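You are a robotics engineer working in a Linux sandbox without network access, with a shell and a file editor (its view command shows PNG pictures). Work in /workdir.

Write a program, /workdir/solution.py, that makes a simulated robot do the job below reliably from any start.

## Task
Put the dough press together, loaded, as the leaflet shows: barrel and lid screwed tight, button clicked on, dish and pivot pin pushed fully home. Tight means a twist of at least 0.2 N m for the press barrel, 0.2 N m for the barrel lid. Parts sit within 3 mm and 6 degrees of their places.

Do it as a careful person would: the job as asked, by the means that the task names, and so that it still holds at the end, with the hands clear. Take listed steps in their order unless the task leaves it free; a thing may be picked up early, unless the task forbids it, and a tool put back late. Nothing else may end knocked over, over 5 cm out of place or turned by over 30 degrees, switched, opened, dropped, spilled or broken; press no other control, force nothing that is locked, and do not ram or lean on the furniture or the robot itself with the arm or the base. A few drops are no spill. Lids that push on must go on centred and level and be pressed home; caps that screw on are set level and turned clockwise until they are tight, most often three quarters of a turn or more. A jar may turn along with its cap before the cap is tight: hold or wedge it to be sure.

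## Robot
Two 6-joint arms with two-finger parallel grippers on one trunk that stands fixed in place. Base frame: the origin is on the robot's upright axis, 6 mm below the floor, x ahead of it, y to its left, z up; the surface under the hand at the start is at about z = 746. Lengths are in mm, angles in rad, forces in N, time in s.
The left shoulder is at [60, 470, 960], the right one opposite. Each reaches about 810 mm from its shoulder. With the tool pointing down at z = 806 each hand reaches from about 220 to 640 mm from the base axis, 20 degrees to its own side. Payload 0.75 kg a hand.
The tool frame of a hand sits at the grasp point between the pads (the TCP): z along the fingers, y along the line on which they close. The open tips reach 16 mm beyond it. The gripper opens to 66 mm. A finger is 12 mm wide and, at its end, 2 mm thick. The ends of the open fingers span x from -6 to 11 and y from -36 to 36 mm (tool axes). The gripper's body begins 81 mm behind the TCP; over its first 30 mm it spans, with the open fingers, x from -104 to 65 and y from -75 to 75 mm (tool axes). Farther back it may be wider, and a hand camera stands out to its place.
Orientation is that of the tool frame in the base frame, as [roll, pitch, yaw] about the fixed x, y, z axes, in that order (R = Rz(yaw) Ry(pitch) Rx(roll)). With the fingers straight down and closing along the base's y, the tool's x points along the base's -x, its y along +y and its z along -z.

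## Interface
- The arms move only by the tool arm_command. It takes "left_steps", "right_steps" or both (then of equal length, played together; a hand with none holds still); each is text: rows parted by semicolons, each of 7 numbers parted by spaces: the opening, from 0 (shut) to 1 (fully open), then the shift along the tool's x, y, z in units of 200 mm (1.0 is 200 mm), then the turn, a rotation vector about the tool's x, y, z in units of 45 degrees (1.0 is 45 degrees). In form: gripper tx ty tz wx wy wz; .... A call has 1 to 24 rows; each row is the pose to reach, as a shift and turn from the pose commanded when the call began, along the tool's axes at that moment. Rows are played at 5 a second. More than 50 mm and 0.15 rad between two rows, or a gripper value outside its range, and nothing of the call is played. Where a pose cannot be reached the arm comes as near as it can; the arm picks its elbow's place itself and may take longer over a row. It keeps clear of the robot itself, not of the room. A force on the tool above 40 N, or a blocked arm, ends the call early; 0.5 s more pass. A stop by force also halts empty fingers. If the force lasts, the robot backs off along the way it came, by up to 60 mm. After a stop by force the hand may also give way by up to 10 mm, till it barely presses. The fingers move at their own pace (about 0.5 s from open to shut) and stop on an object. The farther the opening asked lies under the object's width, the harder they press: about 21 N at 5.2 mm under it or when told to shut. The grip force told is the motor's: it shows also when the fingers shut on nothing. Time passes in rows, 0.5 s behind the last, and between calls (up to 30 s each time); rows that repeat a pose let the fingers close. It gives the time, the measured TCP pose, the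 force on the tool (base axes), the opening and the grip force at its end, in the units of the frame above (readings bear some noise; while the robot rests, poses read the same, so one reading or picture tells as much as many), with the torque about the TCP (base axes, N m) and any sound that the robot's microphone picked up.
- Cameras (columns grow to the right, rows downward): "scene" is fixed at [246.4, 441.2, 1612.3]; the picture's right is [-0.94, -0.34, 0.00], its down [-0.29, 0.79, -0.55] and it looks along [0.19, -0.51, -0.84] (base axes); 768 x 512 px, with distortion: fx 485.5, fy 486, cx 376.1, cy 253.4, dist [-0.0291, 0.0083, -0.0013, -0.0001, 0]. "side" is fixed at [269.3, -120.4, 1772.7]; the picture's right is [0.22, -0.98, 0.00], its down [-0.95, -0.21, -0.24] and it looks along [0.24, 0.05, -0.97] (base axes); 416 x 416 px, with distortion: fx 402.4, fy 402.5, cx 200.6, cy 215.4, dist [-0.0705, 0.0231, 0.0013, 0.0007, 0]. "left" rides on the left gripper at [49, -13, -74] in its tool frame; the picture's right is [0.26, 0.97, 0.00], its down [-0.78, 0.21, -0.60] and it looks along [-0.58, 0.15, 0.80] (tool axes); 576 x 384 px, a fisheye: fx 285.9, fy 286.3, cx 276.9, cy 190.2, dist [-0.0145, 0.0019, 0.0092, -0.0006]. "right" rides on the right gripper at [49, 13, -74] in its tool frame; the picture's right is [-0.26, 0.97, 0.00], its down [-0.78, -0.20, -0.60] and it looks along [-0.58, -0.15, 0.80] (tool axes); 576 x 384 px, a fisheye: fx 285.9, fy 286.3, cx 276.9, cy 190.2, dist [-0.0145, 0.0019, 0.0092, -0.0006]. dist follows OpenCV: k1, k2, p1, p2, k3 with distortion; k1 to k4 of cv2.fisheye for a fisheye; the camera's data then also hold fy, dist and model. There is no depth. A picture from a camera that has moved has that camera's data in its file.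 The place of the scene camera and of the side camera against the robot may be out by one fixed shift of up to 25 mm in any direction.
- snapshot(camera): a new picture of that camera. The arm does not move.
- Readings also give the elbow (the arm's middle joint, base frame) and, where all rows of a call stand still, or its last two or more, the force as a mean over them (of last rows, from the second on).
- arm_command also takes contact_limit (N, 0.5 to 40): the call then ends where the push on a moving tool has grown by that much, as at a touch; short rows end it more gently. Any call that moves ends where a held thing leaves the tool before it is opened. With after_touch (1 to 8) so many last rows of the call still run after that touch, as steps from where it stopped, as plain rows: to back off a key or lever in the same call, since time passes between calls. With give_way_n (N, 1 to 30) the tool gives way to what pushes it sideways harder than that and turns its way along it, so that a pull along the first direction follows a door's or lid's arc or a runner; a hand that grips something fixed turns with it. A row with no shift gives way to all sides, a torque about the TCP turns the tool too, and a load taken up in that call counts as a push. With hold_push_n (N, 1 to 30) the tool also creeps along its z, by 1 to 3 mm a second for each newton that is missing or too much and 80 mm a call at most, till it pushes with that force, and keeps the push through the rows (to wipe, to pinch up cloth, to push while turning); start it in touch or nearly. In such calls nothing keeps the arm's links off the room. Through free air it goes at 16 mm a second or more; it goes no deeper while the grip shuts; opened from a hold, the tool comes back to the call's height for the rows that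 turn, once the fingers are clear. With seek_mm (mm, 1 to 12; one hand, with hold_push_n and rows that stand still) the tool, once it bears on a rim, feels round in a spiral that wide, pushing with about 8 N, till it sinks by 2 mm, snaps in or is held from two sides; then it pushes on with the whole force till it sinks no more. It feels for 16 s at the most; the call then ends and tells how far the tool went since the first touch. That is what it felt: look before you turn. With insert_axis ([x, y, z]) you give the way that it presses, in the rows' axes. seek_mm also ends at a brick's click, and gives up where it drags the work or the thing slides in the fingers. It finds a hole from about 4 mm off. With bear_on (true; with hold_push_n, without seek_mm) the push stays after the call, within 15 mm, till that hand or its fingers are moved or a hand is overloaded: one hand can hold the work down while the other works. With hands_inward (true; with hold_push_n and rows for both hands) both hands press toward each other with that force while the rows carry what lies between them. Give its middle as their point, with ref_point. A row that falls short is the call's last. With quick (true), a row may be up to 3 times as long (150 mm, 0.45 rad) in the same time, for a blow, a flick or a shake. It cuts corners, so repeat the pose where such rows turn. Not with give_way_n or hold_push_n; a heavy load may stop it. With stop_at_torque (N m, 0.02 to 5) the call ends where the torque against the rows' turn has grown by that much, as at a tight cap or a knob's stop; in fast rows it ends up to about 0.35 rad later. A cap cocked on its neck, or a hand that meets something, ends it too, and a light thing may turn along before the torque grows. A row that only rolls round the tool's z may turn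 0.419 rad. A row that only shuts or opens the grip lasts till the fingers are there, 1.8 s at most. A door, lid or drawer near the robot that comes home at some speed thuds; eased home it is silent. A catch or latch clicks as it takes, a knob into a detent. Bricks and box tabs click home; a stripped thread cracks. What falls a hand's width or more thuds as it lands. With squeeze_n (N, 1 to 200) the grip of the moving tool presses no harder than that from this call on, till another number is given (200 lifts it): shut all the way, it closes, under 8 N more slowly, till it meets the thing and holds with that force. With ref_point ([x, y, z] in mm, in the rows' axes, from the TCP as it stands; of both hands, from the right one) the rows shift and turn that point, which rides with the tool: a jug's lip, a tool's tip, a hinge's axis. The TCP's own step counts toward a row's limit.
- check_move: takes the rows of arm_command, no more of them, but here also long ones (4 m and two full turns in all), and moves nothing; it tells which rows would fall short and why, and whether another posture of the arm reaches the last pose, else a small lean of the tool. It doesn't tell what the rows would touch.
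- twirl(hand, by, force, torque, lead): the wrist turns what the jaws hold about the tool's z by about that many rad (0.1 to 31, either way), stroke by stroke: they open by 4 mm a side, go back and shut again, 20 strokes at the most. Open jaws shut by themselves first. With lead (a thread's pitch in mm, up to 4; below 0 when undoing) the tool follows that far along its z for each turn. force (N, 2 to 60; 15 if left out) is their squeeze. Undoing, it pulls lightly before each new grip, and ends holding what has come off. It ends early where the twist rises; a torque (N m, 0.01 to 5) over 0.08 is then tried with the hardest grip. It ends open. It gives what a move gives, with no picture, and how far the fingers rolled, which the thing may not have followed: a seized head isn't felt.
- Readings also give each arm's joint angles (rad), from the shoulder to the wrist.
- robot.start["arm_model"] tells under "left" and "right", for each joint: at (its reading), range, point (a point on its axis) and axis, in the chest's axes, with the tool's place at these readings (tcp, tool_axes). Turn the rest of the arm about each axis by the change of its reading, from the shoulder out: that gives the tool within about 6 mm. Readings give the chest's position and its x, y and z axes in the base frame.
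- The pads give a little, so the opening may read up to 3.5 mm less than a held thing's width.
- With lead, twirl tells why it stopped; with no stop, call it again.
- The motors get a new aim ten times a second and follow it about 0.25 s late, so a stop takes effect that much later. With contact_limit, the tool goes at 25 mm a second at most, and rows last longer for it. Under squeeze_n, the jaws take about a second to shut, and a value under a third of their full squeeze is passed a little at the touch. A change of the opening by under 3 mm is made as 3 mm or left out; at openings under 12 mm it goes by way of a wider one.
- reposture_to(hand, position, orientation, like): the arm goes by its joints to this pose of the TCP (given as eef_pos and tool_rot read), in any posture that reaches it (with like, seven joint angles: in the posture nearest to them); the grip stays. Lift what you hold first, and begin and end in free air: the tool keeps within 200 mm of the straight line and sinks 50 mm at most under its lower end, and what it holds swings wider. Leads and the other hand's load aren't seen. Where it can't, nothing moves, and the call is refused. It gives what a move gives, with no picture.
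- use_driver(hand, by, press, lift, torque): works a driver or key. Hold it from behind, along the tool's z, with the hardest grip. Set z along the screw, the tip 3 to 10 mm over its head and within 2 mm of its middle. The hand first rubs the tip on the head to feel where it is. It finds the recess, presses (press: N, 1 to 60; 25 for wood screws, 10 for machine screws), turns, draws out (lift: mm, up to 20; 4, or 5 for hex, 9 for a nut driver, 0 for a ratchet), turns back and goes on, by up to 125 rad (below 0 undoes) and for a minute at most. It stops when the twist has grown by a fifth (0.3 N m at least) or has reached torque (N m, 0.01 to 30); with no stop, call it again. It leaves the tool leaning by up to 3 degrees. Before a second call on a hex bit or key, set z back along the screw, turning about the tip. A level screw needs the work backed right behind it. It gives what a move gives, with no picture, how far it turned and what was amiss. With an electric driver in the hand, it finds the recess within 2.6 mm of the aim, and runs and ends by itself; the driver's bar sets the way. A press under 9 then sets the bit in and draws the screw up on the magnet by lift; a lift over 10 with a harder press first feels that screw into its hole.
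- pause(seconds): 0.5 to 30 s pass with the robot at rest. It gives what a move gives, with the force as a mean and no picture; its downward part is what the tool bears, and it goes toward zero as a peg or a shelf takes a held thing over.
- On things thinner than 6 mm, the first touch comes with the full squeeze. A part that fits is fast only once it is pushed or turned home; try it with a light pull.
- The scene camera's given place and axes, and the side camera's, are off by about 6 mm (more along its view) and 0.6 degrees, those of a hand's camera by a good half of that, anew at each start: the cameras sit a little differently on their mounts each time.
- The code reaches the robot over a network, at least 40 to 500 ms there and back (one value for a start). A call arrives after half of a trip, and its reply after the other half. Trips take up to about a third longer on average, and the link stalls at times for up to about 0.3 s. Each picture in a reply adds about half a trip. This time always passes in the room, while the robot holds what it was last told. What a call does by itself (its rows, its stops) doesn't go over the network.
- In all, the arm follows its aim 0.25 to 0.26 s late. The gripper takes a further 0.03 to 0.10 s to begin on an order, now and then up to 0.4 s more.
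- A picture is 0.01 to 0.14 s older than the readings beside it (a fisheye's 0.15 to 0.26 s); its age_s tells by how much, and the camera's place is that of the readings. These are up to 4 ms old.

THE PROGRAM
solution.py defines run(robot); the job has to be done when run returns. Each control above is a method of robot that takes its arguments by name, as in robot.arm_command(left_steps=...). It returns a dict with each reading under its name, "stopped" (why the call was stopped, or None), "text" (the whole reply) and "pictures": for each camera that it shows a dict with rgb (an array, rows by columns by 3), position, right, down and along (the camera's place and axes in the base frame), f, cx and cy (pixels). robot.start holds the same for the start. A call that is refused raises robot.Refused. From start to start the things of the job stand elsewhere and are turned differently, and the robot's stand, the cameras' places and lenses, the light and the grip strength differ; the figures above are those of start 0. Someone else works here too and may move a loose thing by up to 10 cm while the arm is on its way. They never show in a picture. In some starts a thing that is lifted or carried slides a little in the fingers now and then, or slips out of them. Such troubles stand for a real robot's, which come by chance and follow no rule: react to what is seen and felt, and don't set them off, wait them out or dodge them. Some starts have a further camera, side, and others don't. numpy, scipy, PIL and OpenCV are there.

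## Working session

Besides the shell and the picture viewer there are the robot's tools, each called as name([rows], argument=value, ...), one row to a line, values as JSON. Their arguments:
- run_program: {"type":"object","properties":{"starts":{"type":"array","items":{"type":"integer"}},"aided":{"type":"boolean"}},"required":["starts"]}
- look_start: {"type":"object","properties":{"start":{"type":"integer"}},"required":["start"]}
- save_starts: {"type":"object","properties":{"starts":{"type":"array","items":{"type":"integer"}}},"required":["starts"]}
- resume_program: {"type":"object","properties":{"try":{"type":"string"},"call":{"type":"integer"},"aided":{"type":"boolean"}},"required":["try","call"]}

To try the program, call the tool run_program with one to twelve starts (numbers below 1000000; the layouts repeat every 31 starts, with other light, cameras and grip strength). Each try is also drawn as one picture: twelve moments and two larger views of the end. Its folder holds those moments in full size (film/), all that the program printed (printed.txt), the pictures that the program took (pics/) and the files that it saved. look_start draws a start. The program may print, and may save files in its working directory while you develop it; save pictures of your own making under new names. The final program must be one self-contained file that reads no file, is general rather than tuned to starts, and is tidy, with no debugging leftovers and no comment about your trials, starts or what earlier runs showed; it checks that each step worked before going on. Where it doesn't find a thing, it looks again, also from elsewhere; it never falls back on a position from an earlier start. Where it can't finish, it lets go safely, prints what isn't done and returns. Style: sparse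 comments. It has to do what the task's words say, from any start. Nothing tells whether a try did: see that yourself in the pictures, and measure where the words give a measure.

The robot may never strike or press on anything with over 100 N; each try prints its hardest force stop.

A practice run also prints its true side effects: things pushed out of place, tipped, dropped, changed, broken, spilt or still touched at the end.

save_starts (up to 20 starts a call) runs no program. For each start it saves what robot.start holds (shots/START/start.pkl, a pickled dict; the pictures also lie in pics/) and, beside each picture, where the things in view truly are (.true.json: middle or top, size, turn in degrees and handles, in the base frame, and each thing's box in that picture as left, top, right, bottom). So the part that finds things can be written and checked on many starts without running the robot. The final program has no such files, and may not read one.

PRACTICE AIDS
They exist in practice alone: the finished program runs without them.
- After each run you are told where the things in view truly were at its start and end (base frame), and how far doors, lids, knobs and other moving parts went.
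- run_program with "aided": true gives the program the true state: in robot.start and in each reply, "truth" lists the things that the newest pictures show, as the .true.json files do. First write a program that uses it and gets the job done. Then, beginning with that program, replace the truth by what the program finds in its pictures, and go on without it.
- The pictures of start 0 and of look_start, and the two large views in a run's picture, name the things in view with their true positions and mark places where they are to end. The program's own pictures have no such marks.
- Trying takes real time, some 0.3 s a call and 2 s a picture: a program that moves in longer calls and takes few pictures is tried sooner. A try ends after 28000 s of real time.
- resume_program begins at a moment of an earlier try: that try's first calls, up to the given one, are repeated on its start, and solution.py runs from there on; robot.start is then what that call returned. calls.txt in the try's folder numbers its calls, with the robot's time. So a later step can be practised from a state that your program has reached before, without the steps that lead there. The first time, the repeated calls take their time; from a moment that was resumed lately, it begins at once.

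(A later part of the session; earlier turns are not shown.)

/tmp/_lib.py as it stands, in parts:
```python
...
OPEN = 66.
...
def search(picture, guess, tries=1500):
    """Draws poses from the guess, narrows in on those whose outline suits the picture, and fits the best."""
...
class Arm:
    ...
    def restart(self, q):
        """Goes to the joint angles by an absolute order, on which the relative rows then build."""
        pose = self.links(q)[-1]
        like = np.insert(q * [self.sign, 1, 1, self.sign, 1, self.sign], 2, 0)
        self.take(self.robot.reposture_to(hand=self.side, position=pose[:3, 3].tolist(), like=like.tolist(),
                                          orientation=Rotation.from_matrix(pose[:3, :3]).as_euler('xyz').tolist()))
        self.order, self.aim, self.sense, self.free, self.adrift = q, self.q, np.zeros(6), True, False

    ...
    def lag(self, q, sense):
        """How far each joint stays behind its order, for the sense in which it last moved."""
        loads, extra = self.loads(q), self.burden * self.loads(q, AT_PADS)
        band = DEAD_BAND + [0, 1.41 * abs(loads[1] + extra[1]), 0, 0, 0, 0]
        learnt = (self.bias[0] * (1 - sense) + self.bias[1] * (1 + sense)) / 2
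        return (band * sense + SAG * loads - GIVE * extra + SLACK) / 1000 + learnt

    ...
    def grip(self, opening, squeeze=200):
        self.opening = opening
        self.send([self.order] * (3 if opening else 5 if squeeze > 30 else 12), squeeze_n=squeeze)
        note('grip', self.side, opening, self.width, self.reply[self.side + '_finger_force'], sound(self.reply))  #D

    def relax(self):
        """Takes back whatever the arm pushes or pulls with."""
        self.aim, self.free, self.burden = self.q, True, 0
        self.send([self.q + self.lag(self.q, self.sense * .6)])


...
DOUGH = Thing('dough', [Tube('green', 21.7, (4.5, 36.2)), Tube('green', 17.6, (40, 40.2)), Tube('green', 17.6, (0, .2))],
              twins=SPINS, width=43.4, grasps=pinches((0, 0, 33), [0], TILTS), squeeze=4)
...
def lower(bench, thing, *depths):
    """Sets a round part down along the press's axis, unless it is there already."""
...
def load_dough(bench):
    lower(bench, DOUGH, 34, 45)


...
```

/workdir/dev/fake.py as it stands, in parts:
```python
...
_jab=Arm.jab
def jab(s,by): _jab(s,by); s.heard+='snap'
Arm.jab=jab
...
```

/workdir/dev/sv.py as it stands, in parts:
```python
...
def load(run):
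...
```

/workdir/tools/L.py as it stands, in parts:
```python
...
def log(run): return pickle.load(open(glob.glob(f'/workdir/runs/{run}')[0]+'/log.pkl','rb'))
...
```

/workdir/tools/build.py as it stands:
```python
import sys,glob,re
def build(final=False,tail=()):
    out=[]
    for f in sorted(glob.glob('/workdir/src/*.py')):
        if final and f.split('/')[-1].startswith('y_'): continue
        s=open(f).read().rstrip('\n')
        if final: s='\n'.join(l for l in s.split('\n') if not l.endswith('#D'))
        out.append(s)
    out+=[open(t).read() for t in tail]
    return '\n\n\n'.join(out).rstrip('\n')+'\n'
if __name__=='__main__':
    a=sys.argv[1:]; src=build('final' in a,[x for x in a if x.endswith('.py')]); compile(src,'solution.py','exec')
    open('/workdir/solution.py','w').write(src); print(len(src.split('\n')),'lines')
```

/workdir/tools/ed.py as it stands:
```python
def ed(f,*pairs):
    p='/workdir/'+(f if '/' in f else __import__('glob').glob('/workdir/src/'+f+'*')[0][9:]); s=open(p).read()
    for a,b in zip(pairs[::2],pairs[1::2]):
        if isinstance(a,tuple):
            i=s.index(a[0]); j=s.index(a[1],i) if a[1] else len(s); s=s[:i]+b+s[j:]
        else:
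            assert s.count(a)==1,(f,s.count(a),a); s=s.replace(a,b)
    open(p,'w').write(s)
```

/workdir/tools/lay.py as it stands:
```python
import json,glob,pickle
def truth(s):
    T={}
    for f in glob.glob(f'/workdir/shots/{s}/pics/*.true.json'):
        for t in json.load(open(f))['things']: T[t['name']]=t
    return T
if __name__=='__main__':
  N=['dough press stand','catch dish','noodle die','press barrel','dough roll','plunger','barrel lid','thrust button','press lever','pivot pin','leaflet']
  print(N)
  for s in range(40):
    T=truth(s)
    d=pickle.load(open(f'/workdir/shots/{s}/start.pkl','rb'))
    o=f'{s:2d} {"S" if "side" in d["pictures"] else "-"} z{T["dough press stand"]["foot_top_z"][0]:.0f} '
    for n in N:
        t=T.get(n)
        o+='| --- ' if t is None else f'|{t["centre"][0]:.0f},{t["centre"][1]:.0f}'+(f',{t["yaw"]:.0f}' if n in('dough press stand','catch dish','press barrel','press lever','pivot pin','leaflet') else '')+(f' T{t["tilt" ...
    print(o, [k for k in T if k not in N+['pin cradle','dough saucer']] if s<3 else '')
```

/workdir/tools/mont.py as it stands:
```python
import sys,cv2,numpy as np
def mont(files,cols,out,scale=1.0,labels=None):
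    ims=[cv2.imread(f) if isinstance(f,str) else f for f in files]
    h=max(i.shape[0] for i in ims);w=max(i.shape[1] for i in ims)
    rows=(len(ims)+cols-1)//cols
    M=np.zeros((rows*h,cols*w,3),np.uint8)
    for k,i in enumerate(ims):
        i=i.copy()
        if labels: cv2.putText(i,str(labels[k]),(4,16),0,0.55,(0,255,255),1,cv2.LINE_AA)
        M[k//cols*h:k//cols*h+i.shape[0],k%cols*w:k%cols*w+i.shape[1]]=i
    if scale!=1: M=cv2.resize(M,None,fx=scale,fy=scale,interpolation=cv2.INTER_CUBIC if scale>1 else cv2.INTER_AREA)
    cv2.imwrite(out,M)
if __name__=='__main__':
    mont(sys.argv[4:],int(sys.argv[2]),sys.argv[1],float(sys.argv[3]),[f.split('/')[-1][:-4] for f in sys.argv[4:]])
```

```bash
cd /workdir && sed -i 's/def jab(s,by): _jab(s,by)/def jab(s,by,rows): _jab(s,by,rows)/' dev/fake.py; cat tools/L.py | head -30; cat > tools/jq.py <<'E'
"""jq.py RUN t0 t1 : joint orders and readings"""
import sys,pickle,numpy as np
np.set_printoptions(precision=1,suppress=True,linewidth=200)
L=pickle.load(open('/workdir/runs/%s/log.pkl'%sys.argv[1],'rb'))
import re
T={int(l.split()[0].rstrip(':.')):l for l in open('/workdir/runs/%s/calls.txt'%sys.argv[1]) if l[:1].isdigit()}
for c in (int(sys.argv[2]),int(sys.argv[3])): print(T[c][:150].rstrip())
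t0,t1=(float(re.search(r'([\d.]+) s',T[int(c)])[1]) for c in sys.argv[2:4])
for l in L:
    if l[0]=='move' and t0-.2<=l[5]['t']<=t1+.2:
        print('%.1f'%l[5]['t'],l[1],len(l[3]),'order',l[3][-1]*1000,'order-q',(l[3][-1]-l[4])*1000,l[5][l[1]+'_contact_force'],l[5][l[1]+'_gripper_width'])
E
sed -n 466,470p runs/054_start54/calls.txt | cut -c1-200
```

```text
import os; os.environ['OMP_NUM_THREADS']=os.environ['OPENBLAS_NUM_THREADS']='1'
import sys,pickle,glob,json,time; sys.path[:0]=['/workdir/tools']
import build as _b
_s=_b.build(); open('/tmp/_lib.py','w').write(_s); exec(compile(_s,'/tmp/_lib.py','exec'),globals())
from mont import mont
from lay import truth
np.set_printoptions(precision=2,suppress=True,linewidth=170)
def snaps(run): return [l for l in pickle.load(open(glob.glob(f'/workdir/runs/{run}*')[0]+'/log.pkl','rb')) if l[0]=='snap']
def rpose(r,h): return frame(Rotation.from_euler('xyz',r[h+'_tool_rot']).as_matrix(),r[h+'_eef_pos'])
def draw(pic,fits,sc=3,box=None,size=None,flip=True):
    fits=fits if isinstance(fits,list) else [fits]
    U=np.concatenate([(f.outline if hasattr(f,'outline') else f).pixels for f in fits]+[np.zeros((0,2))])
    if box is None: box=(*np.maximum(U.min(0)-10,0),*np.minimum(U.max(0)+10,pic.size)) if len(U) else (0,0,*pic.size)
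    if size: sc=size/max(box[2]-box[0],box[3]-box[1])
    im=cv2.resize((255*(pic.data['rgb'][:,:,::-1]/255.)**.7).astype(np.uint8),None,fx=sc,fy=sc,interpolation=cv2.INTER_CUBIC)
    for f in fits:
        o=f.outline if hasattr(f,'outline') else f
        for j,(u,kd) in enumerate(zip(o.pixels,o.kind)):
            good=hasattr(f,'miss') and len(f.miss)==len(o.pixels) and abs(f.miss[j])<1.2 and f.trust[j]>.08
            cv2.circle(im,tuple(int(v) for v in (u+.5)*sc*16-8),16,((0,255,0) if kd!='crease' else (255,255,0)) if good else (255,0,255),-1,cv2.LINE_AA,4)
    b=(np.array(box)*sc).astype(int); im=im[b[1]:b[3],b[0]:b[2]]
    return (im[::-1,::-1] if flip else im).copy()
def bundle(make,par,views,free,rounds=6,R=3,sig=.8,spread=(10,10,10,5,5,5),step=3.1,quiet=False):
    """views: dict(p=Picture,T=pose in cam,T0=prior,b=blockers,kw=extra args of make,g=group id sharing a pose correction)"""
    Pr=np.diag(1/(np.array(spread,float)*[1,1,1,1.75,1.75,1.75])**2); m=len(free)
    for v in views: v.setdefault('T0',v['T'])
    for it in range(rounds):
        H=np.eye(m)*.5; g=np.zeros(m); G={}; tot=[]
        for i,v in enumerate(views):
            kw=v.get('kw',{}); p,T=v['p'],v['T']; sh=make(par,**kw); S=Outline(p,sh,T,v.get('b',()),step)
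466 876.4 s arm_command
467 879.1 s arm_command
468 880.3 s arm_command
469 881.4 s arm_command
470 883.5 s arm_command
```

```bash
cd /workdir && python3 tools/jq.py 054_start54 457 473; python3 tools/jq.py 054_start54 324 330; awk '$1>=436 && $1<=456' runs/054_start54/out.txt | cut -c1-200
```

```text
457 855.5 s arm_command
473 889.0 s arm_command
855.5 left 4 order [-823.6  655.6 1076.2   55.7 1418.1 -937.2] order-q [-1.5 -8.2 -3.8  1.3  3.4 -0.9] [6.0, -6.9, 0.5] 65.5
857.4 left 5 order [-823.6  655.6 1076.2   55.7 1418.1 -937.2] order-q [-2.8 -8.2 -4.4  0.1  2.3  2.1] [2.4, -2.9, 0.8] 56.9
861.9 left 19 order [-822.7  655.  1076.7   54.6 1425.8  328.4] order-q [-1.7 -8.5 -5.6 -0.4 10.9 15.1] [4.1, -2.6, 0.7] 56.9
862.8 left 1 order [-822.6  647.8 1076.2   56.4 1420.8  315.2] order-q [ -1.7 -15.3  -6.6   1.4   6.2   1.7] [1.8, -1.2, -0.6] 56.9
864.4 left 3 order [-822.6  647.8 1076.2   56.4 1420.8  315.2] order-q [ -1.7 -15.3  -6.6   1.4   6.2   1.7] [0.6, -0.9, -3.5] 66.0
867.2 left 10 order [-822.7  655.4 1077.7   55.5 1424.5 -934.1] order-q [-1.3 -8.  -4.6 -0.7  4.3  1.8] [0.8, -1.0, -1.3] 66.0
869.1 left 5 order [-822.7  655.4 1077.7   55.5 1424.5 -934.1] order-q [-0.6 -7.2 -5.9 -0.2  6.9  4.5] [1.7, -1.8, -0.2] 55.6
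874.0 left 19 order [-820.2  655.2 1067.9   53.4 1422.6  329.3] order-q [ -0.2  -8.9 -14.   -1.3   2.8  12.7] [-4.5, 5.6, -11.1] 55.6
874.9 left 1 order [-820.   648.3 1069.9   55.  1424.3  319.7] order-q [  0.  -16.2 -11.6  -0.    3.6   1.1] [2.7, -2.8, -7.6] 55.6
876.4 left 3 order [-820.   648.3 1069.9   55.  1424.3  319.7] order-q [  0.  -16.2 -11.6  -0.    3.6   1.1] [2.9, -3.6, -1.4] 65.7
879.1 left 10 order [-822.3  655.6 1068.9   54.3 1417.1 -931.3] order-q [ -1.  -10.1  -1.6  -2.2  -0.9   1.3] [4.0, -3.8, 1.0] 65.7
880.3 left 2 order [-820.1  616.1 1080.3   52.9 1415.8 -930.5] order-q [  1.9 -25.9   1.3  -3.1   0.8   4.5] [9.1, -8.9, 0.0] 65.7
881.4 left 2 order [-819.3  656.1 1082.6   51.8 1416.4 -926.4] order-q [ 2.2 15.6 -8.3 -4.5  6.8 10.4] [-5.1, 6.3, -0.2] 65.7
883.5 left 5 order [-819.3  656.1 1082.6   51.8 1416.4 -926.4] order-q [-0.  16.  -5.3 -2.5  9.3 10.7] [-1.7, 1.4, 0.9] 10.7
884.4 left 1 order [-817.9  631.2 1082.1   52.3 1411.6 -929.8] order-q [ 1.4 -8.7 -6.5 -2.   5.1  7.5] [3.9, -5.3, 0.4] 10.7
885.7 left 3 order [-817.9  631.2 1082.1   52.3 1411.6 -929.8] order-q [ 0.8 -8.1 -7.1  0.2  4.7  7.4] [-1.6, 1.7, -2.8] 28.6
889.0 left 13 order [-821.3  655.7  977.6   58.6 1528.1 -220.5] order-q [ -1.3  14.7 -12.4  -2.4   6.1  11.5] [-8.6, 8.3, -3.0] 28.6
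324 629.1 s arm_command
330 637.5 s arm_command
629.1 left 4 order [-819.1  678.7 1024.4   52.1 1453.6   25. ] order-q [  2.4 -11.1   4.3  -4.8  -9.5   1. ] [0.5, -2.0, 2.3] 37.5
630.6 left 4 order [-819.1  682.  1035.4   52.1 1439.3   25. ] order-q [ 2.2 -8.1  1.3 -4.9 -7.5 -0.3] [1.9, -1.8, 2.7] 37.5
632.1 left 4 order [-819.1  685.  1044.4   52.1 1427.2   25.1] order-q [  0.9 -10.    4.4  -5.9 -10.8  -0.9] [-0.3, 0.6, 2.5] 37.5
633.1 left 1 order [-819.5  677.6 1036.2   57.6 1435.2   25.7] order-q [  0.2 -17.4  -4.4   0.5  -2.3   1.3] [-0.4, 0.6, -0.3] 37.5
634.1 left 3 order [-819.5  677.6 1036.2   57.6 1435.2   25.7] order-q [  1.  -12.7 -11.2   3.6   4.8   2.1] [1.6, -2.8, 1.0] 53.2
636.4 left 8 order [-824.1  629.   932.4   53.6 1550.9   33.1] order-q [ -2.1 -27.   -4.6   1.6   0.9   3.1] [0.1, 0.3, -4.0] 61.5
637.5 right 2 order [ 105.6 -216.9 2066.1  -13.  1093.5  145.8] order-q [ -2.4 -15.9   0.1   3.    0.5  -6.2] [4.6, 0.4, -1.9] 66.0
437 grip left 66.00 66.00 0.00 
438 glide left [424.88  90.08 911.81] miss [0.84 0.53 0.8 ] [-0.05 -0.1   0.07] F [  8.8 -10.8  -0.7] [ 0.16  0.17 -0.01] w 66.00 
439 grip left 0 56.50 33.40 
440 stroke 0.10 56.40
440 TRUE lid [ -0.2   0.5 146. ] yaw -173 tilt 0 [136. 155.]
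440 TRUE stand [421.85  92.45 749.  ] -33.00 tilt 0
442 grip left 66.00 66.00 0.00 
443 glide left [424.88  90.08 911.31] miss [-1.28 -0.49 -3.42] [ 0.25  0.28 -0.08] F [-0.3  0.8  2.4] [0.13 0.14 0.03] w 66.00 
444 glide left [424.88  90.08 911.31] miss [-0.17 -0.17  0.41] [-0.1  -0.1   0.08] F [ 6.9 -7.4 -1.7] [ 0.05  0.03 -0.02] w 66.00 
445 grip left 0 57.30 33.30 
446 stroke 0.07 57.30
446 TRUE lid [ -0.2   0.5 145. ] yaw 115 tilt 0 [136. 155.]
446 TRUE stand [421.85  92.45 749.  ] -33.00 tilt 0
448 grip left 66.00 66.00 0.10 
449 glide left [424.88  90.08 910.81] miss [0.35 0.71 1.02] [-0.09  0.11 -0.21] F [  9.5 -10.1   0.9] [0.16 0.17 0.02] w 66.00 
450 grip left 0 55.60 32.50 
451 STOP stopped in row 5 (left hand): the torque grew by the amount asked; the commanded pose is now the measured one
454 TIGHTEN [0.06 0.1  0.08] 55.60
454 TRUE lid [ -0.2   0.5 145. ] yaw 96 tilt 0 [136. 155.]
454 TRUE stand [421.85  92.45 749.  ] -33.00 tilt 0
456 grip left 66.00 65.50 0.00 
```

```bash
cd /workdir && cat src/g_parts.py src/c_hand.py src/h_bench.py; for d in runs/054_* runs/052_* runs/045_* runs/043_*; do python3 - $d <<'E'
import sys,re
L=open(sys.argv[1]+'/out.txt').read().split('\n')
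try:
    i=[k for k,l in enumerate(L) if '===== the dough' in l][0]; j=[k for k,l in enumerate(L) if '===== the plunger' in l][0]
except IndexError: sys.exit()
f=[k for k in range(i,j) if ' feed ' in L[k]][-1]
print(sys.argv[1][-11:],L[f].split()[2],L[f+1].split('tilt')[1],L[f-1].split('w ')[1],'|',L[f+2][:60])
E
done
```

```text
# ---------------------------------------------------------------- the things

def pinches(point, azimuths, tilts, depth=0):
    """Grasps with the pads at the point, or depth mm past it, as the tool's poses in the part's frame."""
    return [aimed(point, rad(azimuth), rad(tilt)) @ shift(z=depth) @ inv(PAD) for azimuth in azimuths for tilt in tilts]


class Thing:
    """rests are its poses on the table, the usual one first; twins are the turns that leave it the same.

    It can be lifted by its grasps, and slid by its drags.
    """

    def __init__(self, name, shape, rests=(np.eye(4),), twins=(np.eye(4),), width=0., grasps=(), drags=(), squeeze=200, weight=0):
        self.name, self.shape, self.rests, self.twins, self.weight = name, shape, rests, twins, weight
        self.width, self.grasps, self.drags, self.squeeze, self.opening = width, grasps, drags, squeeze, min(OPEN, width + 18)
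        eyes = np.array([(1, 1, 1), (-1, -1, 1), (1, -1, -1), (-1, 1, -1)]) * 900.
        points = np.concatenate([edge[0] for solid in shape for eye in eyes for edge in solid.edges(eye, 12)])
        self.points = points[np.unique((points / 4).round(), axis=0, return_index=True)[1]]
        self.middle = (points.min(0) + points.max(0)) / 2
        self.radius = norm(points - self.middle, axis=1).max()

    def gap(self, pose, points, limit=60.):
        local = (points - pose[:3, 3]) @ pose[:3, :3]
        local = local[norm(local - self.middle, axis=1) < self.radius + limit]
        return min(limit, *(solid.gap(local).min() for solid in self.shape)) if len(local) else limit

    def fills(self, width):
        return -(10 if self.squeeze < 10 else 5) < width - self.width < 4

    def spins_at(self, pose):
        return self.twins is SPINS and abs(pose[2, 2]) > .9


FLIP = rx(np.pi)
SPINS = rz(rad(np.arange(0, 360, 15)))
TILTS = (0, 12, 22, 32, 42, 50, -15, -30)

# The stand's origin lies on the table under the ring, with the column towards +x.
PIVOT = shift(72.3, 0, 193.5)
STAND = Thing('stand', [
    Box('red', (-60, 105), (-75, 65), (3.7, 13), 1), Box('red', (56.8, 89.8), (-12.95, 12.95), (13, 175.4), 1),
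    Box('red', (58.5, 90.1), (7, 13.4), (175.4, 205.8)), Box('red', (58.5, 90.1), (-7, -13.4), (175.4, 205.8)),
    Box('red', (81, 91.3), (-7, 7), (175.4, 204.2)), Box('red', (30, 56.8), (-10.9, 10.9), (44.7, 61)),
    Tube('red', 32, (50.3, 61.2), 20), Tube('steel', 24.35, (61.2, 69.1), 19.75),
    Box('red', (-34, -31), (-71, 42), (13, 16.5)), Box('red', (31, 34), (-71, 42), (13, 16.5)),
    Box('red', (-31, 31), (36.8, 42.3), (13, 21.5)),
    *(Placed(Holes(3.7), PIVOT @ shift(y=-13.4 * side) @ rx(side * np.pi / 2)) for side in (-1, 1))])

DISH_RIMS = [Rim('white', (27.6, 56.6), 7.9, 17, 1, 0), Rim('white', (24.9, 53.9), 5.2, 17, -1, 0),
             Rim('grey', (26.3, 55.3), 6.9, 1, 1, -1)]
DISH = Thing('dish', DISH_RIMS + [Hull(np.concatenate([edge[0] for rim in DISH_RIMS[::2] for edge in rim.edges(None, 6)]))],
             twins=SPINS[::12], width=55, grasps=pinches((0, -40, 11), (90, 270), (0, 12, 22, 32, -15, -30)))
DIE = Thing('die', [Tube('grey', 23.8, (3.8, 14.4), bevel=.6), Tube('grey', 19, (0, 3.8)),
                    Placed(Holes(1.15, np.concatenate([circle(max(1, 6 * i), 5.75 * i) for i in range(4)])), shift(z=14.4))],
            twins=SPINS, width=47.6, grasps=pinches((0, 0, 12), [0], TILTS), weight=.7)
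BARREL_GRASPS = pinches((0, 0, 9), [0], (-35, -45, -55, -65, 35, 45, 55), 12)
BARREL = Thing('barrel', [Tube('gold', 28.45, (-38, 38), 25.1, .5)],
               [shift(z=28.7) @ ry(np.pi / 2), shift(z=38), shift(z=38) @ FLIP], SPINS, 57,
               BARREL_GRASPS + [FLIP @ grasp for grasp in BARREL_GRASPS],
               [end @ rz(rad(roll)) @ grasp for end, roll, z in itertools.product((np.eye(4), FLIP), (0, 5, 10), (-29, 0, 29))
                for grasp in pinches((0, 0, z), [0], range(-140, -30, 10))], weight=3.7)
DOUGH = Thing('dough', [Tube('green', 21.7, (4.5, 36.2)), Tube('green', 17.6, (40, 40.2)), Tube('green', 17.6, (0, .2))],
              twins=SPINS, width=43.4, grasps=pinches((0, 0, 33), [0], TILTS), squeeze=4)
PLUNGER = Thing('plunger', [Tube('white', 24.7, (0, 7.2), bevel=.6), Tube('grey', 6, (7.2, 57), bevel=1.5)],
                twins=SPINS, width=12, grasps=pinches((0, 0, 36), [0], TILTS))
LID = Thing('lid', [Tube('gold', 28.8, (5.2, 19), 6.6, 1), Tube('gold', 24, (0, 5.2), 6.6)],
            twins=SPINS, width=57.2, grasps=pinches((0, 0, 14), [0], TILTS), weight=2)
BUTTON = Thing('button', [Tube('black', 13.85, (0, 16.3), bevel=.8)],
               twins=SPINS, width=27.7, grasps=pinches((0, 0, 10), [0], TILTS))
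LEVER_HOLE = shift(88.2)
LEVER = Thing('lever', [Box('red', (-24.2, 96.2), (-6.1, 6.1), (-7.85, 7.85), .6), Ball('black', 13.95, (-81.5, 0, 0)),
                        Placed(Tube('grey', 5.5, (-69, -24.2)), ry(np.pi / 2)),
                        *(Placed(Holes(3.45), LEVER_HOLE @ shift(y=-6.1 * side) @ rx(side * np.pi / 2)) for side in (-1, 1))],
              [shift(z=11) @ ry(rad(2.2))], width=12.2, grasps=pinches((12, 0, 1), (0, 180), TILTS + (-42,)),
              drags=[rx(rad(roll)) @ grasp for roll in (0, -13, 13, -24, 24) for x in (-15, 50, 86)
                     for grasp in pinches((x, 0, 2 + abs(roll) / 6), (0, 180), TILTS[:6])], weight=2.3)
PIN = Thing('pin', placed([Tube('black', 9.75, (-25.5, -8.4), bevel=.8), Tube('grey', 3, (-8.4, 25.6), bevel=1)], ry(np.pi / 2)),
            [shift(z=9.75)], rx(rad([0, -12, 12, -24, 24])), 19.5, pinches((-17, 0, 0), (0, 180), TILTS))
CRADLE = Thing('cradle', [Box('wood', (-32.4, 27.8), (-25.2, 25.2), (0, 3)),
                          *(Box('wood', (7.9, 21.7), (3.4 * side, 25.2 * side), (3, 15.4)) for side in (-1, 1))])
IN_CRADLE, ON_SAUCER = shift(z=14.4), shift(z=5)
SAUCER = Thing('saucer', [Tube('white', 45, (9, 13), 36), Tube('white', 36, (0, 5))])
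LEAFLET = Thing('leaflet', [Placed(Box('white', (0, 3), (-210, 210), (0, 280)), ry(rad(20)))])
LANE = Thing('dish lane', [Box('none', (-30, 30), (-160, -75), (0, 20))])
COLUMN = Thing('column', STAND.shape[1:5])
FINGERS = Thing('fingers', [Tube('none', 30, (-60, -50)), Tube('none', 14, (6, 16))])
HAND = Thing('hand', [Box('none', *ends) for ends in PALM] + finger_solids(30))
# ---------------------------------------------------------------- the hand

# Cross-sections of a finger in the tool frame: z, x from, x to, y from, y to (y beyond its pad).
FINGER = np.array([(16, -1.1, 8.3, 0, 2.5), (-25, -15.7, 17, 3.8, 19.7), (-54, -27, 27, 7, 28), (-81, -27, 27, 7, 30)])
FINGER_EDGES = [((-1.8, .06, 14), (-23.9, 6.1, -48), (-1, 0, 0)), ((.8, -.13, 16), (6.4, -.13, 16), (0, 0, 1)),
                ((7.51, 4.67, -28), (10.04, 6.13, -41.5), (-1, 0, 0)), ((11.6, 6.47, -44.3), (17.9, 7.4, -51.1), (-1, 0, 0)),
                ((4, 7.52, -55.44), (16, 7.52, -55.44), (0, 0, 1)), ((9.17, 3.74, 13), (16.92, 19.66, -25), (1, 1, 0))]
PALM = [((-25, 30), (-75, 75), (-105, -81)), ((-110, -25), (-25, 25), (-145, -81)),
        ((30, 65), (-28, 28), (-100, -70)), ((-33, 33), (-30, 30), (-220, -105))]
OPEN = 66.
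PAD = shift(3.6, 0, 11)


def finger_sections(opening, side, heights):
    x0, x1, y0, y1 = (np.interp(-np.array(heights), -FINGER[:, 0], FINGER[:, i]) for i in range(1, 5))
    return np.concatenate([np.c_[x, side * (y + opening / 2), heights] for x in (x0, (x0 + x1) / 2, x1) for y in (y0, y1)])


def finger_edges(opening):
    return [Wire('dark', *((np.array(ends) + [0, opening / 2, 0]) * [1, side, 1]), np.array(away) * [1, side, 1])
            for *ends, away in FINGER_EDGES for side in (-1, 1)]


@functools.lru_cache(64)
def finger_solids(opening):
    return [Hull(finger_sections(opening, side, (16, -25, -54, -68))) for side in (-1, 1)]


def box_points(ends, pitch=20):
    grid = np.array(list(itertools.product(*(np.linspace(a, b, 2 + int((b - a) / pitch)) for a, b in ends))))
    return grid[((grid == grid.min(0)) | (grid == grid.max(0))).any(1)]


PALM_POINTS = np.concatenate([box_points(ends) for ends in PALM])


@functools.lru_cache(64)
def finger_points(opening, tips=True):
    heights = (16, 8, 0, -10, -22, -36, -52, -66)[0 if tips else 3:]
    return np.concatenate([finger_sections(opening, side, heights) for side in (-1, 1)])
# ---------------------------------------------------------------- the workplace and moving about in it

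TABLE = 746.
PLATFORM = Box('none', (-300, 179), (-700, 700), (0, 838))


class Bench:
    """Where things are: loose ones in the base frame, fitted ones in the stand's.

    The whim shifts viewpoints and parking spots, so that a new attempt differs from the last.
    """

    def __init__(self, robot):
        self.robot, self.loose, self.fitted, self.ground, self.wrong_ends = robot, {}, {}, None, []
        self.arms = self.left, self.right = [Arm(robot, side) for side in ('left', 'right')]
        self.left.partner, self.right.partner = self.right, self.left
        self.calibration = Calibration(self.arms, shift(2000, 0, TABLE))
        self.whims, self.whim = itertools.cycle([(0, 0), (-30, -30), (20, 50), (-50, 70), (40, -60)]), (0, 0)

    @property
    def stand(self):
        return self.calibration.stand()

    @property
    def table(self):
        return self.calibration.state[34]

    @property
    def press(self):
        """The stand's shape with the large parts that are fitted to it."""
        return STAND.shape + [solid for thing in (BARREL, LID) if thing in self.fitted for solid in placed(thing.shape, self.fitted[thing])]

    def poses(self, without=()):
        stand = self.stand
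        poses = {STAND: stand, **self.loose, **{thing: stand @ pose for thing, pose in self.fitted.items()}}
        return {thing: pose for thing, pose in poses.items() if thing not in without}

    def supposing(self, stand, without=()):
        """A copy for planning, with the stand elsewhere."""
        other = copy.copy(self)
        other.calibration, other.loose = Calibration(self.arms, stand), self.poses([STAND, *self.fitted, *without])
        return other

    def clearance(self, arm, q, opening, poses, touched=(), floor=None, tips=True):
        """The least gap between the arm and the things; the fingers may come close to the touched ones."""
        if q is None:
            return -np.inf
        tool, chain = arm.tool(q), arm.links(q)
        fingers, palm = place(tool, finger_points(opening, tips)), place(tool, PALM_POINTS)
        as_read = place(chain[-1], np.r_[finger_points(opening), PALM_POINTS])
        forearm = np.linspace(chain[2][:3, 3], chain[3][:3, 3], 10)
        gaps = [palm[:, 2].min() - self.table - 12, PLATFORM.gap(as_read).min() - 1, norm((as_read - arm.shoulder)[:, :2], axis=1).min() - 55]
        if floor is not None:
            if arm.held:
                fingers = np.r_[fingers, place(tool @ arm.hold, arm.held.points)]
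                gaps.append(PLATFORM.gap(fingers).min())
            gaps.append(fingers[:, 2].min() - self.table - floor)
        for thing, pose in poses.items():
            gaps.append(thing.gap(pose, palm if thing in touched else np.r_[palm, fingers], 30))
            if thing.radius > 90:
                gaps.append(thing.gap(pose, forearm, 70) - 35)
        return min(gaps)

    def route(self, arm, goal, margin):
        """Joint vectors to pass on the way to the goal, as low as keeps clear of everything; None if there is no way."""
        poses = {**self.poses(), HAND: arm.partner.tool()}

        def room(q):
            return self.clearance(arm, q, max(arm.width, arm.opening), poses, floor=15)

        def raised(q, up, back, side):
            return np.clip(q + [side, -up - back, 1.7 * back, 0, up - .7 * back, 0], np.r_[LOWEST[:4], .25, -3], HIGHEST)

        need = min(margin, room(arm.q) - 1.5, room(goal) - 1.5)
        lifts = [(0, 0, 0), (.1, 0, 0), (.2, 0, 0), (.35, 0, 0), (.1, .3, 0), (.3, .3, 0), (.5, .2, 0)]
        lifts += [(up, back, side) for up, back in ((.03, 0), (.12, .1), (.25, .2), (.45, .05)) for side in (-.15, .15)]
        starts, ends = ([raised(q, *lift) for lift in lifts] for q in (arm.q, goal))

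        def free(a, b):
            samples = np.linspace(a, b, 2 + int(abs(b - a) @ [40, 40, 25, 14, 14, 8]))
            return all(room(q) > need for start in range(4) for q in samples[start::4])

        leave, arrive = functools.cache(lambda i: free(arm.q, starts[i])), functools.cache(lambda i: free(ends[i], goal))
        for i, j in sorted(itertools.product(range(len(lifts)), repeat=2), key=lambda pair: np.abs([lifts[k] for k in pair]).sum()):
            if leave(i) and arrive(j) and free(starts[i], ends[j]):
                return [starts[i]] * (i > 0) + [ends[j]] * (j > 0) + [goal]
        return None

    def travel(self, arm, pose, alone=True):
        goal = arm.reach(pose)
        if alone:
            self.park(arm.partner)
        if arm.adrift:
            arm.restart(arm.q + arm.lag(arm.q, np.zeros(6)))
        way = self.route(arm, goal, 14) or self.route(arm, goal, 6)
        if not way:
            arm.stops.append(pose)
            raise Blocked(f'no free way for the {arm.side} arm')
        corners, before = way[:-1], ([arm.q] + way)[-2]
        ease = (before - goal) * min(.5, .1 / (abs(before - goal) * [2, 2, 2, 1, 1, .5] + 1e-6).max())
        arm.free, arm.haven = True, None
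        arm.follow([q for q in corners for _ in range(2)] + [goal + ease, goal + ease / 3, goal], learn=.2)
        arm.haven = pose
        note('travel', arm.side, pose[:3, 3], 'q', goal, 'vias', len(corners), 'miss', arm.tool()[:3, 3] - pose[:3, 3], 'w', arm.width, sound(arm.reply))  #D

    def park(self, arm):
        """Swings the arm out to its own side."""
        if arm.q[0] * arm.sign > .25:
            self.travel(arm, aimed((380, -440 * arm.sign, self.table + 230), 0, rad(10)), alone=False)
054_start42 32.21  0 [110. 151.] 37.20  | 302 grip left 61.40 42.30 0.10 
054_start45 33.84  0 [111. 151.] 38.60  | 324 grip left 61.40 61.60 0.00 
054_start46 29.39  0 [107. 147.] 39.60  | 358 grip left 61.40 43.20 0.10 
054_start47 32.41  0 [111. 152.] 40.00  | 316 grip left 61.40 61.10 0.10 
054_start48 33.87  1 [113. 153.] 40.20  | 343 grip left 61.40 61.20 0.10 
054_start49 31.42  0 [110. 151.] 39.90  | 300 grip left 61.40 60.90 0.10 
054_start50 30.09  0 [109. 150.] 40.30  | 404 grip left 61.40 42.20 0.00 
054_start51 28.43  0 [107. 147.] 36.80  | 402 grip left 61.40 39.10 0.10 
054_start52 33.40  0 [111. 152.] 38.10  | 437 grip left 61.40 61.00 0.10 
054_start54 33.42  0 [111. 151.] 37.50  | 328 STOP stopped in row 1 (left hand): the force on the tool
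054_start55 33.94  0 [112. 152.] 40.10  | 408 grip left 61.40 61.20 0.20 
054_start56 29.73  0 [109. 149.] 39.50  | 427 grip left 61.40 44.20 0.10 
052_start28 33.26  1 [111. 152.] 38.70  | 489 grip left 61.40 61.60 0.00 
052_start29 32.03  0 [110. 150.] 38.90  | 293 grip left 61.40 61.00 0.00 
052_start32 33.72  0 [112. 153.] 37.80  | 273 grip left 61.40 60.80 0.10 
052_start33 29.32  0 [109. 149.] 39.70  | 358 grip left 61.40 42.50 0.10 
052_start34 31.56  0 [110. 150.] 37.60  | 315 grip left 61.40 61.60 0.10 
052_start36 29.85  0 [108. 148.] 38.10  | 366 grip left 61.40 44.10 0.10 
052_start37 33.40  0 [112. 152.] 39.40  | 341 grip left 61.40 61.60 0.10 
052_start40 33.09  2 [111. 153.] 39.90  | 389 grip left 61.40 61.10 0.00 
052_start41 30.09  0 [109. 149.] 38.00  | 420 grip left 61.40 42.80 0.10 
052_start43 29.10  0 [109. 149.] 36.70  | 317 grip left 61.40 44.00 0.10 
052_start44 33.66  0 [113. 153.] 37.80  | 335 grip left 61.40 46.00 0.10 
052_start53 28.11  0 [107. 147.] 38.50  | 379 grip left 61.40 61.60 0.00 
045_start23 28.76  0 [106. 147.] 38.40  | 298 grip left 61.40 44.90 0.10 
045_start24 32.55  0 [110. 151.] 38.20  | 286 grip left 61.40 61.10 0.10 
045_start25 31.17  1 [109. 150.] 39.40  | 341 grip left 61.40 42.60 0.00 
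045_start26 30.47  0 [110. 150.] 38.00  | 344 grip left 61.40 45.50 0.10 
045_start27 33.37  0 [112. 152.] 37.60  | 398 grip left 61.40 61.60 0.10 
045_start29 32.06  0 [110. 150.] 38.10  | 336 grip left 61.40 61.00 0.10 
045_start30 32.99  0 [111. 152.] 39.70  | 297 grip left 61.40 61.70 0.00 
045_start31 32.63  0 [112. 152.] 38.20  | 335 grip left 61.40 61.20 0.10 
045_start35 30.27  0 [109. 149.] 39.90  | 436 grip left 61.40 44.80 0.10 
045_start38 33.01  0 [111. 152.] 40.30  | 292 grip left 61.40 61.20 0.00 
045_start39 30.32  0 [109. 149.] 38.70  | 422 grip left 61.40 44.20 0.10 
043_start11 31.84  0 [111. 151.] 38.70  | 309 grip left 61.40 46.10 0.10 
043_start12 31.33  0 [111. 151.] 40.80  | 355 grip left 61.40 61.00 0.00 
043_start14 32.01  0 [110. 150.] 38.60  | 335 grip left 61.40 61.60 0.10 
043_start15 31.53  1 [109. 150.] 39.40  | 372 grip left 61.40 61.40 0.10 
043_start16 33.78  0 [112. 153.] 38.50  | 311 grip left 61.40 61.60 0.10 
043_start17 28.62  0 [108. 148.] 39.90  | 311 grip left 61.40 44.10 0.10 
043_start18 30.01  0 [109. 149.] 38.20  | 308 grip left 61.40 61.20 0.10 
043_start19 32.39  0 [112. 152.] 38.20  | 378 grip left 61.40 61.20 0.10 
043_start20 33.41  0 [113. 153.] 37.00  | 418 grip left 61.40 45.10 0.10 
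043_start21 28.67  0 [107. 147.] 39.10  | 352 grip left 61.40 44.50 0.10 
```

```bash
cd /workdir && python3 - <<'E'
import sys; sys.path.insert(0,'tools')
from ed import ed
ed('k_steps','(DOUGH, (88, 58, 30))','(DOUGH, (88, 58, 36))','''def load_dough(bench):
    lower(bench, DOUGH, 34, 45)
''','''def load_dough(bench):
    """The roll is let go halfway in, since the fingers do not fit into the barrel."""
    lower(bench, DOUGH, 41, 48, 4.5)
''','''        arm.relax()
        arm.grip(OPEN)
''','''        arm.relax()
        arm.grip(OPEN)
        arm.recover()
''')
ed('h_bench','''        if arm.adrift:
            arm.restart(arm.q + arm.lag(arm.q, np.zeros(6)))
''','''        arm.recover()
''')
ed('e_arm','''    def send(self''','''    def recover(self):
        """A stop leaves the standing order unknown; this sets it anew."""
        if self.adrift:
            self.restart(self.q + self.lag(self.q, np.zeros(6)))

    def send(self''')
E
for d in runs/054_* runs/052_* runs/045_* runs/043_* runs/036_*; do python3 - $d <<'E'
import sys,re
L=open(sys.argv[1]+'/out.txt').read().split('\n')
last=''
for k,l in enumerate(L):
    if 'FETCH' in l or 'ASIDE' in l or 'DRAW' in l: last=' '.join(l.split()[1:4])
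    if 'TROUBLE' in l and ('left the tool' in l or 'slid' in l or 'hand' in l and 'stopped' not in l): print(sys.argv[1][-11:],l.split()[0],last,l.split(') ')[-1][:90])
E
done
```

```text
054_start51 190 FETCH dish left slide_dish_in>press_home>glide
054_start54 113 FETCH dish left slide_dish_in>fetch>pick>take_hold
054_start56 72 ASIDE die left place_stand>set_aside>pick>glide>follow>send
052_start28 220 FETCH dish left slide_dish_in>fetch>pick>glide>follow>send
052_start33 58 ASIDE die right place_stand>set_aside>pick>glide>follow>send
052_start33 397 FETCH lid right screw_lid_on>lower>fetch>pick>glide>follow>send
052_start40 146 FETCH dish left slide_dish_in>fetch>pick>glide>follow>send
045_start24 347 FETCH lid left screw_lid_on>lower>line_up>travel>follow>send
045_start29 125 FETCH dish left slide_dish_in>fetch>pick>take_hold
043_start15 605 ASIDE lever right lay_lever_in>fetch_lever>fetch>set_aside>pick>glide>follow>send
043_start21 59 ASIDE barrel left place_stand>set_aside>set_down>travel>follow>send
/036_start0 57 ASIDE barrel left place_stand>set_aside>pick>glide>follow>send
/036_start4 302 FETCH barrel left screw_barrel_on>lower>fetch>pick>glide>follow>send
/036_start4 351 FETCH barrel left screw_barrel_on>lower>line_up>travel>follow>send
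```

```bash
cd /workdir && cat src/i_sight.py src/ia_survey.py
```

```text
# ---------------------------------------------------------------- measuring with the hand cameras

def holds_lever_flat(arm):
    return arm.held is LEVER and arm.width > LEVER.width + 1.3


class View:
    """A new picture from an arm's camera."""

    def __init__(self, bench, arm):
        self.bench, self.arm, self.q = bench, arm, arm.q
        self.picture = Picture(bench.robot.snapshot(camera=arm.side)['pictures'][arm.side])
        self.hand = [(finger_solids(arm.width), inv(arm.mount))]
        self.fits = []  #D
        LOG.append(('snap', arm.side, CALLS[0], dict(self.picture.data), arm.q, arm.width, arm.mount, self.camera, self.fits, dict(TRUTH)))  #D

    @property
    def camera(self):
        return self.arm.camera(self.q)

    def blockers(self, without):
        arm, back = self.arm, inv(self.camera)
        held = [(arm.held.shape, inv(arm.mount) @ arm.hold)] if arm.held else []
        return self.hand + held + [(thing.shape, back @ pose) for thing, pose in self.bench.poses(without).items()]

    def find(self, shape, pose, spread, basis=np.eye(4), without=(), wide=True):
        """Fits the shape near a pose; the fit's world is where it was found."""
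        guess = Guess(shape, inv(self.camera) @ pose, spread, basis, self.blockers(without))
        fit = search(self.picture, guess) if wide else Fit(self.picture, guess)
        fit.world = self.camera @ fit.pose
        self.fits.append(record(fit))  #D
        note('  fit', [t.name for t in without][:1], 'score', fit.score, 'n', fit.count, 'moved', fit.world[:3, 3] - pose[:3, 3], deg(untwist(fit.world @ inv(pose))[3:]))  #D
        return fit

    def find_press(self, spread, wide=True):
        """Fits the stand together with what is fitted to it."""
        return self.find(self.bench.press, self.bench.stand, spread, shift(20, 0, 60), [STAND, *{BARREL, LID} & set(self.bench.fitted)], wide)

    def find_held(self, play=.05):
        """Measures how the held thing sits in the fingers; it is taken to have slid only where that fits clearly better."""
        arm, shape = self.arm, self.arm.held.shape
        if arm.held is DOUGH:
            shape = placed(shape, np.diag([1, arm.width / DOUGH.width, 1, 1]))
        if holds_lever_flat(arm):
            shape = placed(shape, rx(np.pi / 2))
        fit = Fit(self.picture, Guess(shape, inv(arm.mount) @ arm.hold, [.05] * 6, inv(arm.hold) @ PAD, self.hand))
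        slides = [(sunk, (6, .05, 6, .05, 12, .1)) for sunk in ((0, 14, 28) if arm.held is BARREL else [0])]
        for sunk, spread in [(0, (2.5, play, 2.5, play, 1, 1))] + slides:
            hold = moved(arm.mount @ fit.pose, -sunk * arm.tool()[2, :3])
            other = search(self.picture, Guess(shape, inv(arm.mount) @ hold, spread, inv(hold) @ PAD, self.hand))
            MERITS.append((fit.merit, other.merit))  #D
            if other.merit > fit.merit + .04:
                fit = other
        change = untwist(inv(PAD) @ arm.mount @ fit.pose @ inv(arm.hold) @ PAD)  #D
        note('  held', arm.held.name, 'score', fit.score, fit.merit, 'n', fit.count, 'moved', change[:3], deg(change[3:]))  #D
        self.fits.append(record(fit))  #D
        if fit.score > .45:
            arm.hold = arm.mount @ fit.pose


def gazing(arm, point, azimuth, tilt, distance, roll=0.):
    """A tool pose from which the camera sees the point beyond the fingertips."""
    tool = aimed((0, 0, 0), arm.bearing(point) + rad(azimuth), rad(tilt), rad(roll))
    return frame(tool, point - place(tool @ arm.mount @ rx(rad(15)), UP * distance))


def view_from(bench, arm, pose, room=20):
    """Takes a picture from the tool pose, if the arm can get there."""
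    if arm.stuck_at(pose) or bench.clearance(arm, arm.solve(pose), OPEN, bench.poses(), floor=30) < room:
        return None
    arm.opening = OPEN
    try:
        bench.travel(arm, pose)
    except Blocked:
        return None
    except Stopped:
        arm.stops.append(pose)
        return None
    return View(bench, arm)


def views_of(bench, point, gazes, arms):
    for arm, gaze in itertools.product(arms, gazes):
        view = view_from(bench, arm, gazing(arm, point, *gaze))
        if view:
            yield view


STAND_GAZES = ((0, 45, 300, 0), (35, 40, 280, 0), (-35, 40, 280, 0), (0, 15, 330, 60), (0, 20, 330, -60),
               (20, 55, 280, -40), (-20, 55, 280, 40), (0, 30, 380, 30), (0, 40, 380, -30))


def measure_stand(bench, arms, count, spread=20):
    """Looks at the stand from several sides; this also calibrates the arm. Gives up after three misses."""
    taken = []
    for view in views_of(bench, place(bench.stand, (25, 0, 70)), STAND_GAZES, arms):
        fit = view.find_press(np.array([1, 1, 1, .25, .25, .4]) * (spread if sum(taken) < 2 else 6))
        taken.append(fit.score > .55 and bench.calibration.update(view.arm, fit))
        note('  calibration', getattr(bench.calibration, 'surprise', 0.), view.arm.errors, bench.calibration.state[32:])  #D
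        if sum(taken) == count or len(taken) - sum(taken) == 3:
            break
    return sum(taken) >= min(count, 3) and taken[-1]


def find_near(view, thing, pose, spread, wide=True):
    """Fits a thing that lies within some spreads of the pose."""
    shapes = {CRADLE: [CRADLE.shape + placed(PIN.shape, IN_CRADLE)], LEVER: [LEVER.shape, placed(LEVER.shape, rx(np.pi / 2))]}
    turning = 25 if thing is DIE else .1 if thing.spins_at(pose) else spread * min(2, 100 / thing.radius)
    fit = max((view.find(shape, pose, (spread, spread, 2, .4, .4, turning), frame(pose.T, 0), [thing] + [PIN] * (thing is CRADLE), wide)
               for shape in shapes.get(thing, [thing.shape])), key=lambda fit: fit.merit)
    fit.world = frame(rz(heading(fit.world @ inv(pose))) @ pose, fit.world[:3, 3])
    return fit
# ---------------------------------------------------------------- finding things on the table

def disc(tint, radius, z):
    return Rim(tint, (radius, radius), radius, z)


# What each thing shows from above as it lies on the table, in the order in which they are sought.
MARKS = {STAND: [Placed(Rim('red', (82.5, 70), 1, 10), shift(22.5, -5))],
         LEAFLET: [Wire('white', (0, -210, 0), (0, 210, 0), (-1, 0, 0)),
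                   *(Wire('white', (.36 * z, 210 * side, z), (.36 * z + 12, 210 * side, z), (0, side, 0))
                     for side in (-1, 1) for z in (5, 16, 50, 100))],
         BARREL: [Rim('gold', (38 + more, 28 + more), 6 + more, 28) for more in (0, 5, 10)], LID: [disc('gold', 29, 12)],
         DOUGH: [disc('green', 23, 25)],
         LEVER: [Placed(Rim('red', (60, 8), 1, 10), shift(36)), Placed(disc('black', 15, 12), shift(-81.5))],
         CRADLE: [Placed(Rim('wood', (30, 25), 1, 4), shift(-2))],
         DISH: [Rim('white', (29, 58), 9, 16), Rim('white', (23, 52), 4, 16, -1)], DIE: [disc('dotted', 19.5, 14)],
         PLUNGER: [disc('white', 24.7, 5)], BUTTON: [disc('black', 15, 8)], PIN: [Placed(disc('black', 11, 10), shift(-17))]}
HEADINGS = rz(rad(np.arange(0, 360, 5)))


class Survey:
    """Edges from several views, laid on level planes over the table, where the things' marks can be matched."""
    PITCH = 2.5
    GRID = np.stack(np.mgrid[150:800:PITCH, -520:580:PITCH, :1], -1)[:, :, 0]

    def __init__(self, views, table, covers=()):
        self.views, self.table, self.fields, self.weights = views, table, {}, []
        for view in views:
            back = inv(view.camera)
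            rays = place(back, self.GRID[::4, ::4] + UP * (table + 10))
            blockers = view.hand + [(shape, back @ pose) for shape, pose in covers]
            shown = view.picture.inside(view.picture.project(rays))
            shown[shown] = ~hidden(rays[shown], blockers, -2)
            self.weights.append(cv2.resize(shown * (350 / norm(rays, axis=-1)) ** 3, self.GRID.shape[1::-1]))

    def field(self, kind, height):
        """The mean outward direction of the tint's edges, as complex numbers."""
        if (kind, height) not in self.fields:
            total, points = 0, self.GRID + UP * (self.table + height)
            for view, weight in zip(self.views, self.weights):
                pixels = view.picture.project(place(inv(view.camera), points)).astype(np.float32)
                tint = cv2.remap(view.picture.tint(kind), pixels, None, cv2.INTER_LINEAR, borderMode=cv2.BORDER_REPLICATE)
                slope = np.stack(np.gradient(cv2.GaussianBlur(tint, (0, 0), 1)), -1) @ [-1, -1j]
                total = total + weight * slope / (abs(slope) + .05)
            self.fields[kind, height] = total / (sum(self.weights) + .3)
        return self.fields[kind, height]

    def match(self, marks):
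        total, count = 0, 0
        for mark in marks:
            points, _, away = (np.concatenate(column) for column in zip(*mark.edges(UP, self.PITCH)))
            cells = (points[:, :2] / self.PITCH).round().astype(int)
            pattern = np.zeros(2 * abs(cells).max(0) + 1, np.complex64)
            np.add.at(pattern, tuple((abs(cells).max(0) - cells).T), away[:, :2] @ [1, -1j])
            total, count = total + fftconvolve(self.field(mark.tint, points[0, 2]), pattern, 'same').real, count + len(points)
        return total / count

    def proposals(self, thing, spins, allowed, count):
        """The likeliest places on the table."""
        scores = np.array([self.match(placed(MARKS[thing], spin)) for spin in spins])
        best = scores.max(0) * allowed
        for _ in range(count):
            i, j = np.unravel_index(best.argmax(), best.shape)
            yield shift(*self.GRID[i, j] + UP * self.table) @ spins[scores[:, i, j].argmax()]
            best[norm(self.GRID - self.GRID[i, j], axis=-1) < 25] = -1

    def judge(self, thing, pose):
        """Fits the thing in the views that show the pose best; gives their joint merit and score, and the pose found."""
        def showing(view):
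            seen = inv(view.camera) @ pose
            return Outline(view.picture, thing.shape, seen, view.blockers([thing]), 8).share ** 2 / norm(seen[:3, 3])

        best, *others = sorted(self.views, key=showing, reverse=True)[:3]
        fits = [find_near(best, thing, pose, 7)]
        fits += [find_near(view, thing, fits[0].world, 2, thing is DIE) for view in others]
        return *np.average([(fit.merit, fit.score) for fit in fits], 0, [1 + len(fit.outline.points) for fit in fits]), fits[0].world


def footprint_gap(thing, pose, points):
    """How far the points lie from the thing, seen from above."""
    planes = ConvexHull(place(pose, thing.points)[:, :2]).equations
    return (points[..., :2] @ planes[:, :2].T + planes[:, 2]).max(-1)


def find_stand(bench):
    """Seeks the stand from high above, wherever it may be."""
    for (x, y, azimuth), arm in itertools.product(((300, 150, 35), (330, 300, 35), (330, 300, 0), (270, 250, 70)), bench.arms):
        bench.travel(arm, aimed((x, -arm.sign * y, bench.table + 295), arm.sign * rad(azimuth), rad(5)))
        view, middle = View(bench, arm), MARKS[STAND][0].at
        fit = max((view.find(bench.press, pose @ middle @ spin @ inv(middle), (10, 10, 15, 3, 3, 5), middle, list(bench.poses()))
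                   for pose in Survey([view], bench.table).proposals(STAND, HEADINGS[:36], True, 2) for spin in SPINS[::6]),
                  key=lambda fit: fit.merit)
        if fit.score > .65 and fit.count > 400:
            return fit.world
    raise Trouble('the stand is not to be seen')


def candidates(bench, survey, thing):
    """Poses in which the thing may lie, away from the things that are known."""
    allowed = np.min([footprint_gap(*each, survey.GRID) for each in bench.poses([SAUCER] * (thing is DOUGH)).items()], 0) > 6
    spins = SPINS[:1] if thing.spins_at(thing.rests[0]) else {LEVER: HEADINGS, PIN: SPINS[::2], CRADLE: SPINS[:6]}.get(thing, HEADINGS[:36:2])
    rests = {CRADLE: SPINS[::6], DOUGH: [ON_SAUCER]}.get(thing, thing.rests[:2])
    return [pose @ rest for pose in survey.proposals(thing, spins, allowed, 4 - len(rests) // 2) for rest in rests]


def look_closely(bench, thing, pose):
    arms = sorted(bench.arms, key=lambda arm: norm(arm.shoulder - pose[:3, 3]))
    gazes = [(azimuth, tilt, distance) for distance in (180, 240) for tilt in (5, 20, 35) for azimuth in (0, -30, 30)]
    for view in itertools.islice(views_of(bench, place(pose, thing.middle), gazes, arms), 2):
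        fit = find_near(view, thing, pose, 7)
        if fit.score > .6 and fit.count > 25:
            return fit.world


def locate(bench, survey, thing):
    """Checks the thing's last known place, else seeks it; a doubtful find gets a closer look."""
    known = bench.loose.pop(thing, bench.loose[CRADLE] @ IN_CRADLE if thing is PIN else None)
    finds = [] if known is None else [survey.judge(thing, known)]
    if not finds or finds[0][1] < .7:
        finds += [survey.judge(thing, pose) for pose in candidates(bench, survey, thing)]
    for merit, score, pose in sorted(finds, key=first, reverse=True)[:4]:
        note('LOCATE', thing.name, pose[:2, 3], 'merit', merit, 'score', score, 'others', np.sort([f[0] for f in finds if norm(f[2] - pose) > 12])[::-1][:2])  #D
        if score < .7:
            pose = look_closely(bench, thing, pose)
        if pose is not None:
            turned = thing is BARREL and known is not None and pose[:3, 2] @ known[:3, 2] < 0
            bench.loose[thing] = pose @ FLIP if turned else pose
            return
    raise Trouble(f'the {thing.name} is not to be seen')


def look_around(bench):
    """Finds every loose thing, each time from other viewpoints, and the part of the table that is known to bear things."""
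    views, bench.whim = [], next(bench.whims)
    for arm in sorted(bench.arms, key=lambda arm: -arm.q[0] * arm.sign):
        for x, y, tilt in ((560, 0, 18), (320, 0, 0), (320, 170, -5), (560, 170, 8), (560, 340, 8), (320, 340, -5)):
            point = np.array([x + bench.whim[0], -arm.sign * (y + bench.whim[1]), bench.table])
            views.append(view_from(bench, arm, gazing(arm, point, -deg(arm.bearing(point)) * y / 400, tilt, 360)))
    survey = Survey([view for view in views if view], bench.table, [(bench.press, bench.stand)])
    if LEAFLET not in bench.loose:
        behind = survey.GRID[..., 0] > max(bench.stand[0, 3] + 40, 480)
        bench.loose[LEAFLET], = survey.proposals(LEAFLET, rz(rad(np.arange(-24, 24, 1.5))), behind, 1)
    for thing in MARKS:
        if thing not in (STAND, LEAFLET, *bench.fitted):
            locate(bench, survey, thing)
        if thing is DOUGH and SAUCER not in bench.loose:
            bench.loose[SAUCER] = bench.loose[DOUGH] @ inv(ON_SAUCER)
    if bench.ground is None:
        bench.ground = ground_of(bench)


def ground_of(bench):
    axes = rz(heading(bench.loose[LEAFLET]))
    points = np.concatenate([place(inv(axes) @ pose, thing.points) for thing, pose in bench.poses().items()])
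    return Placed(Box('none', *zip(points.min(0)[:2], points.max(0)[:2]), (-9999, 9999)), axes)
```

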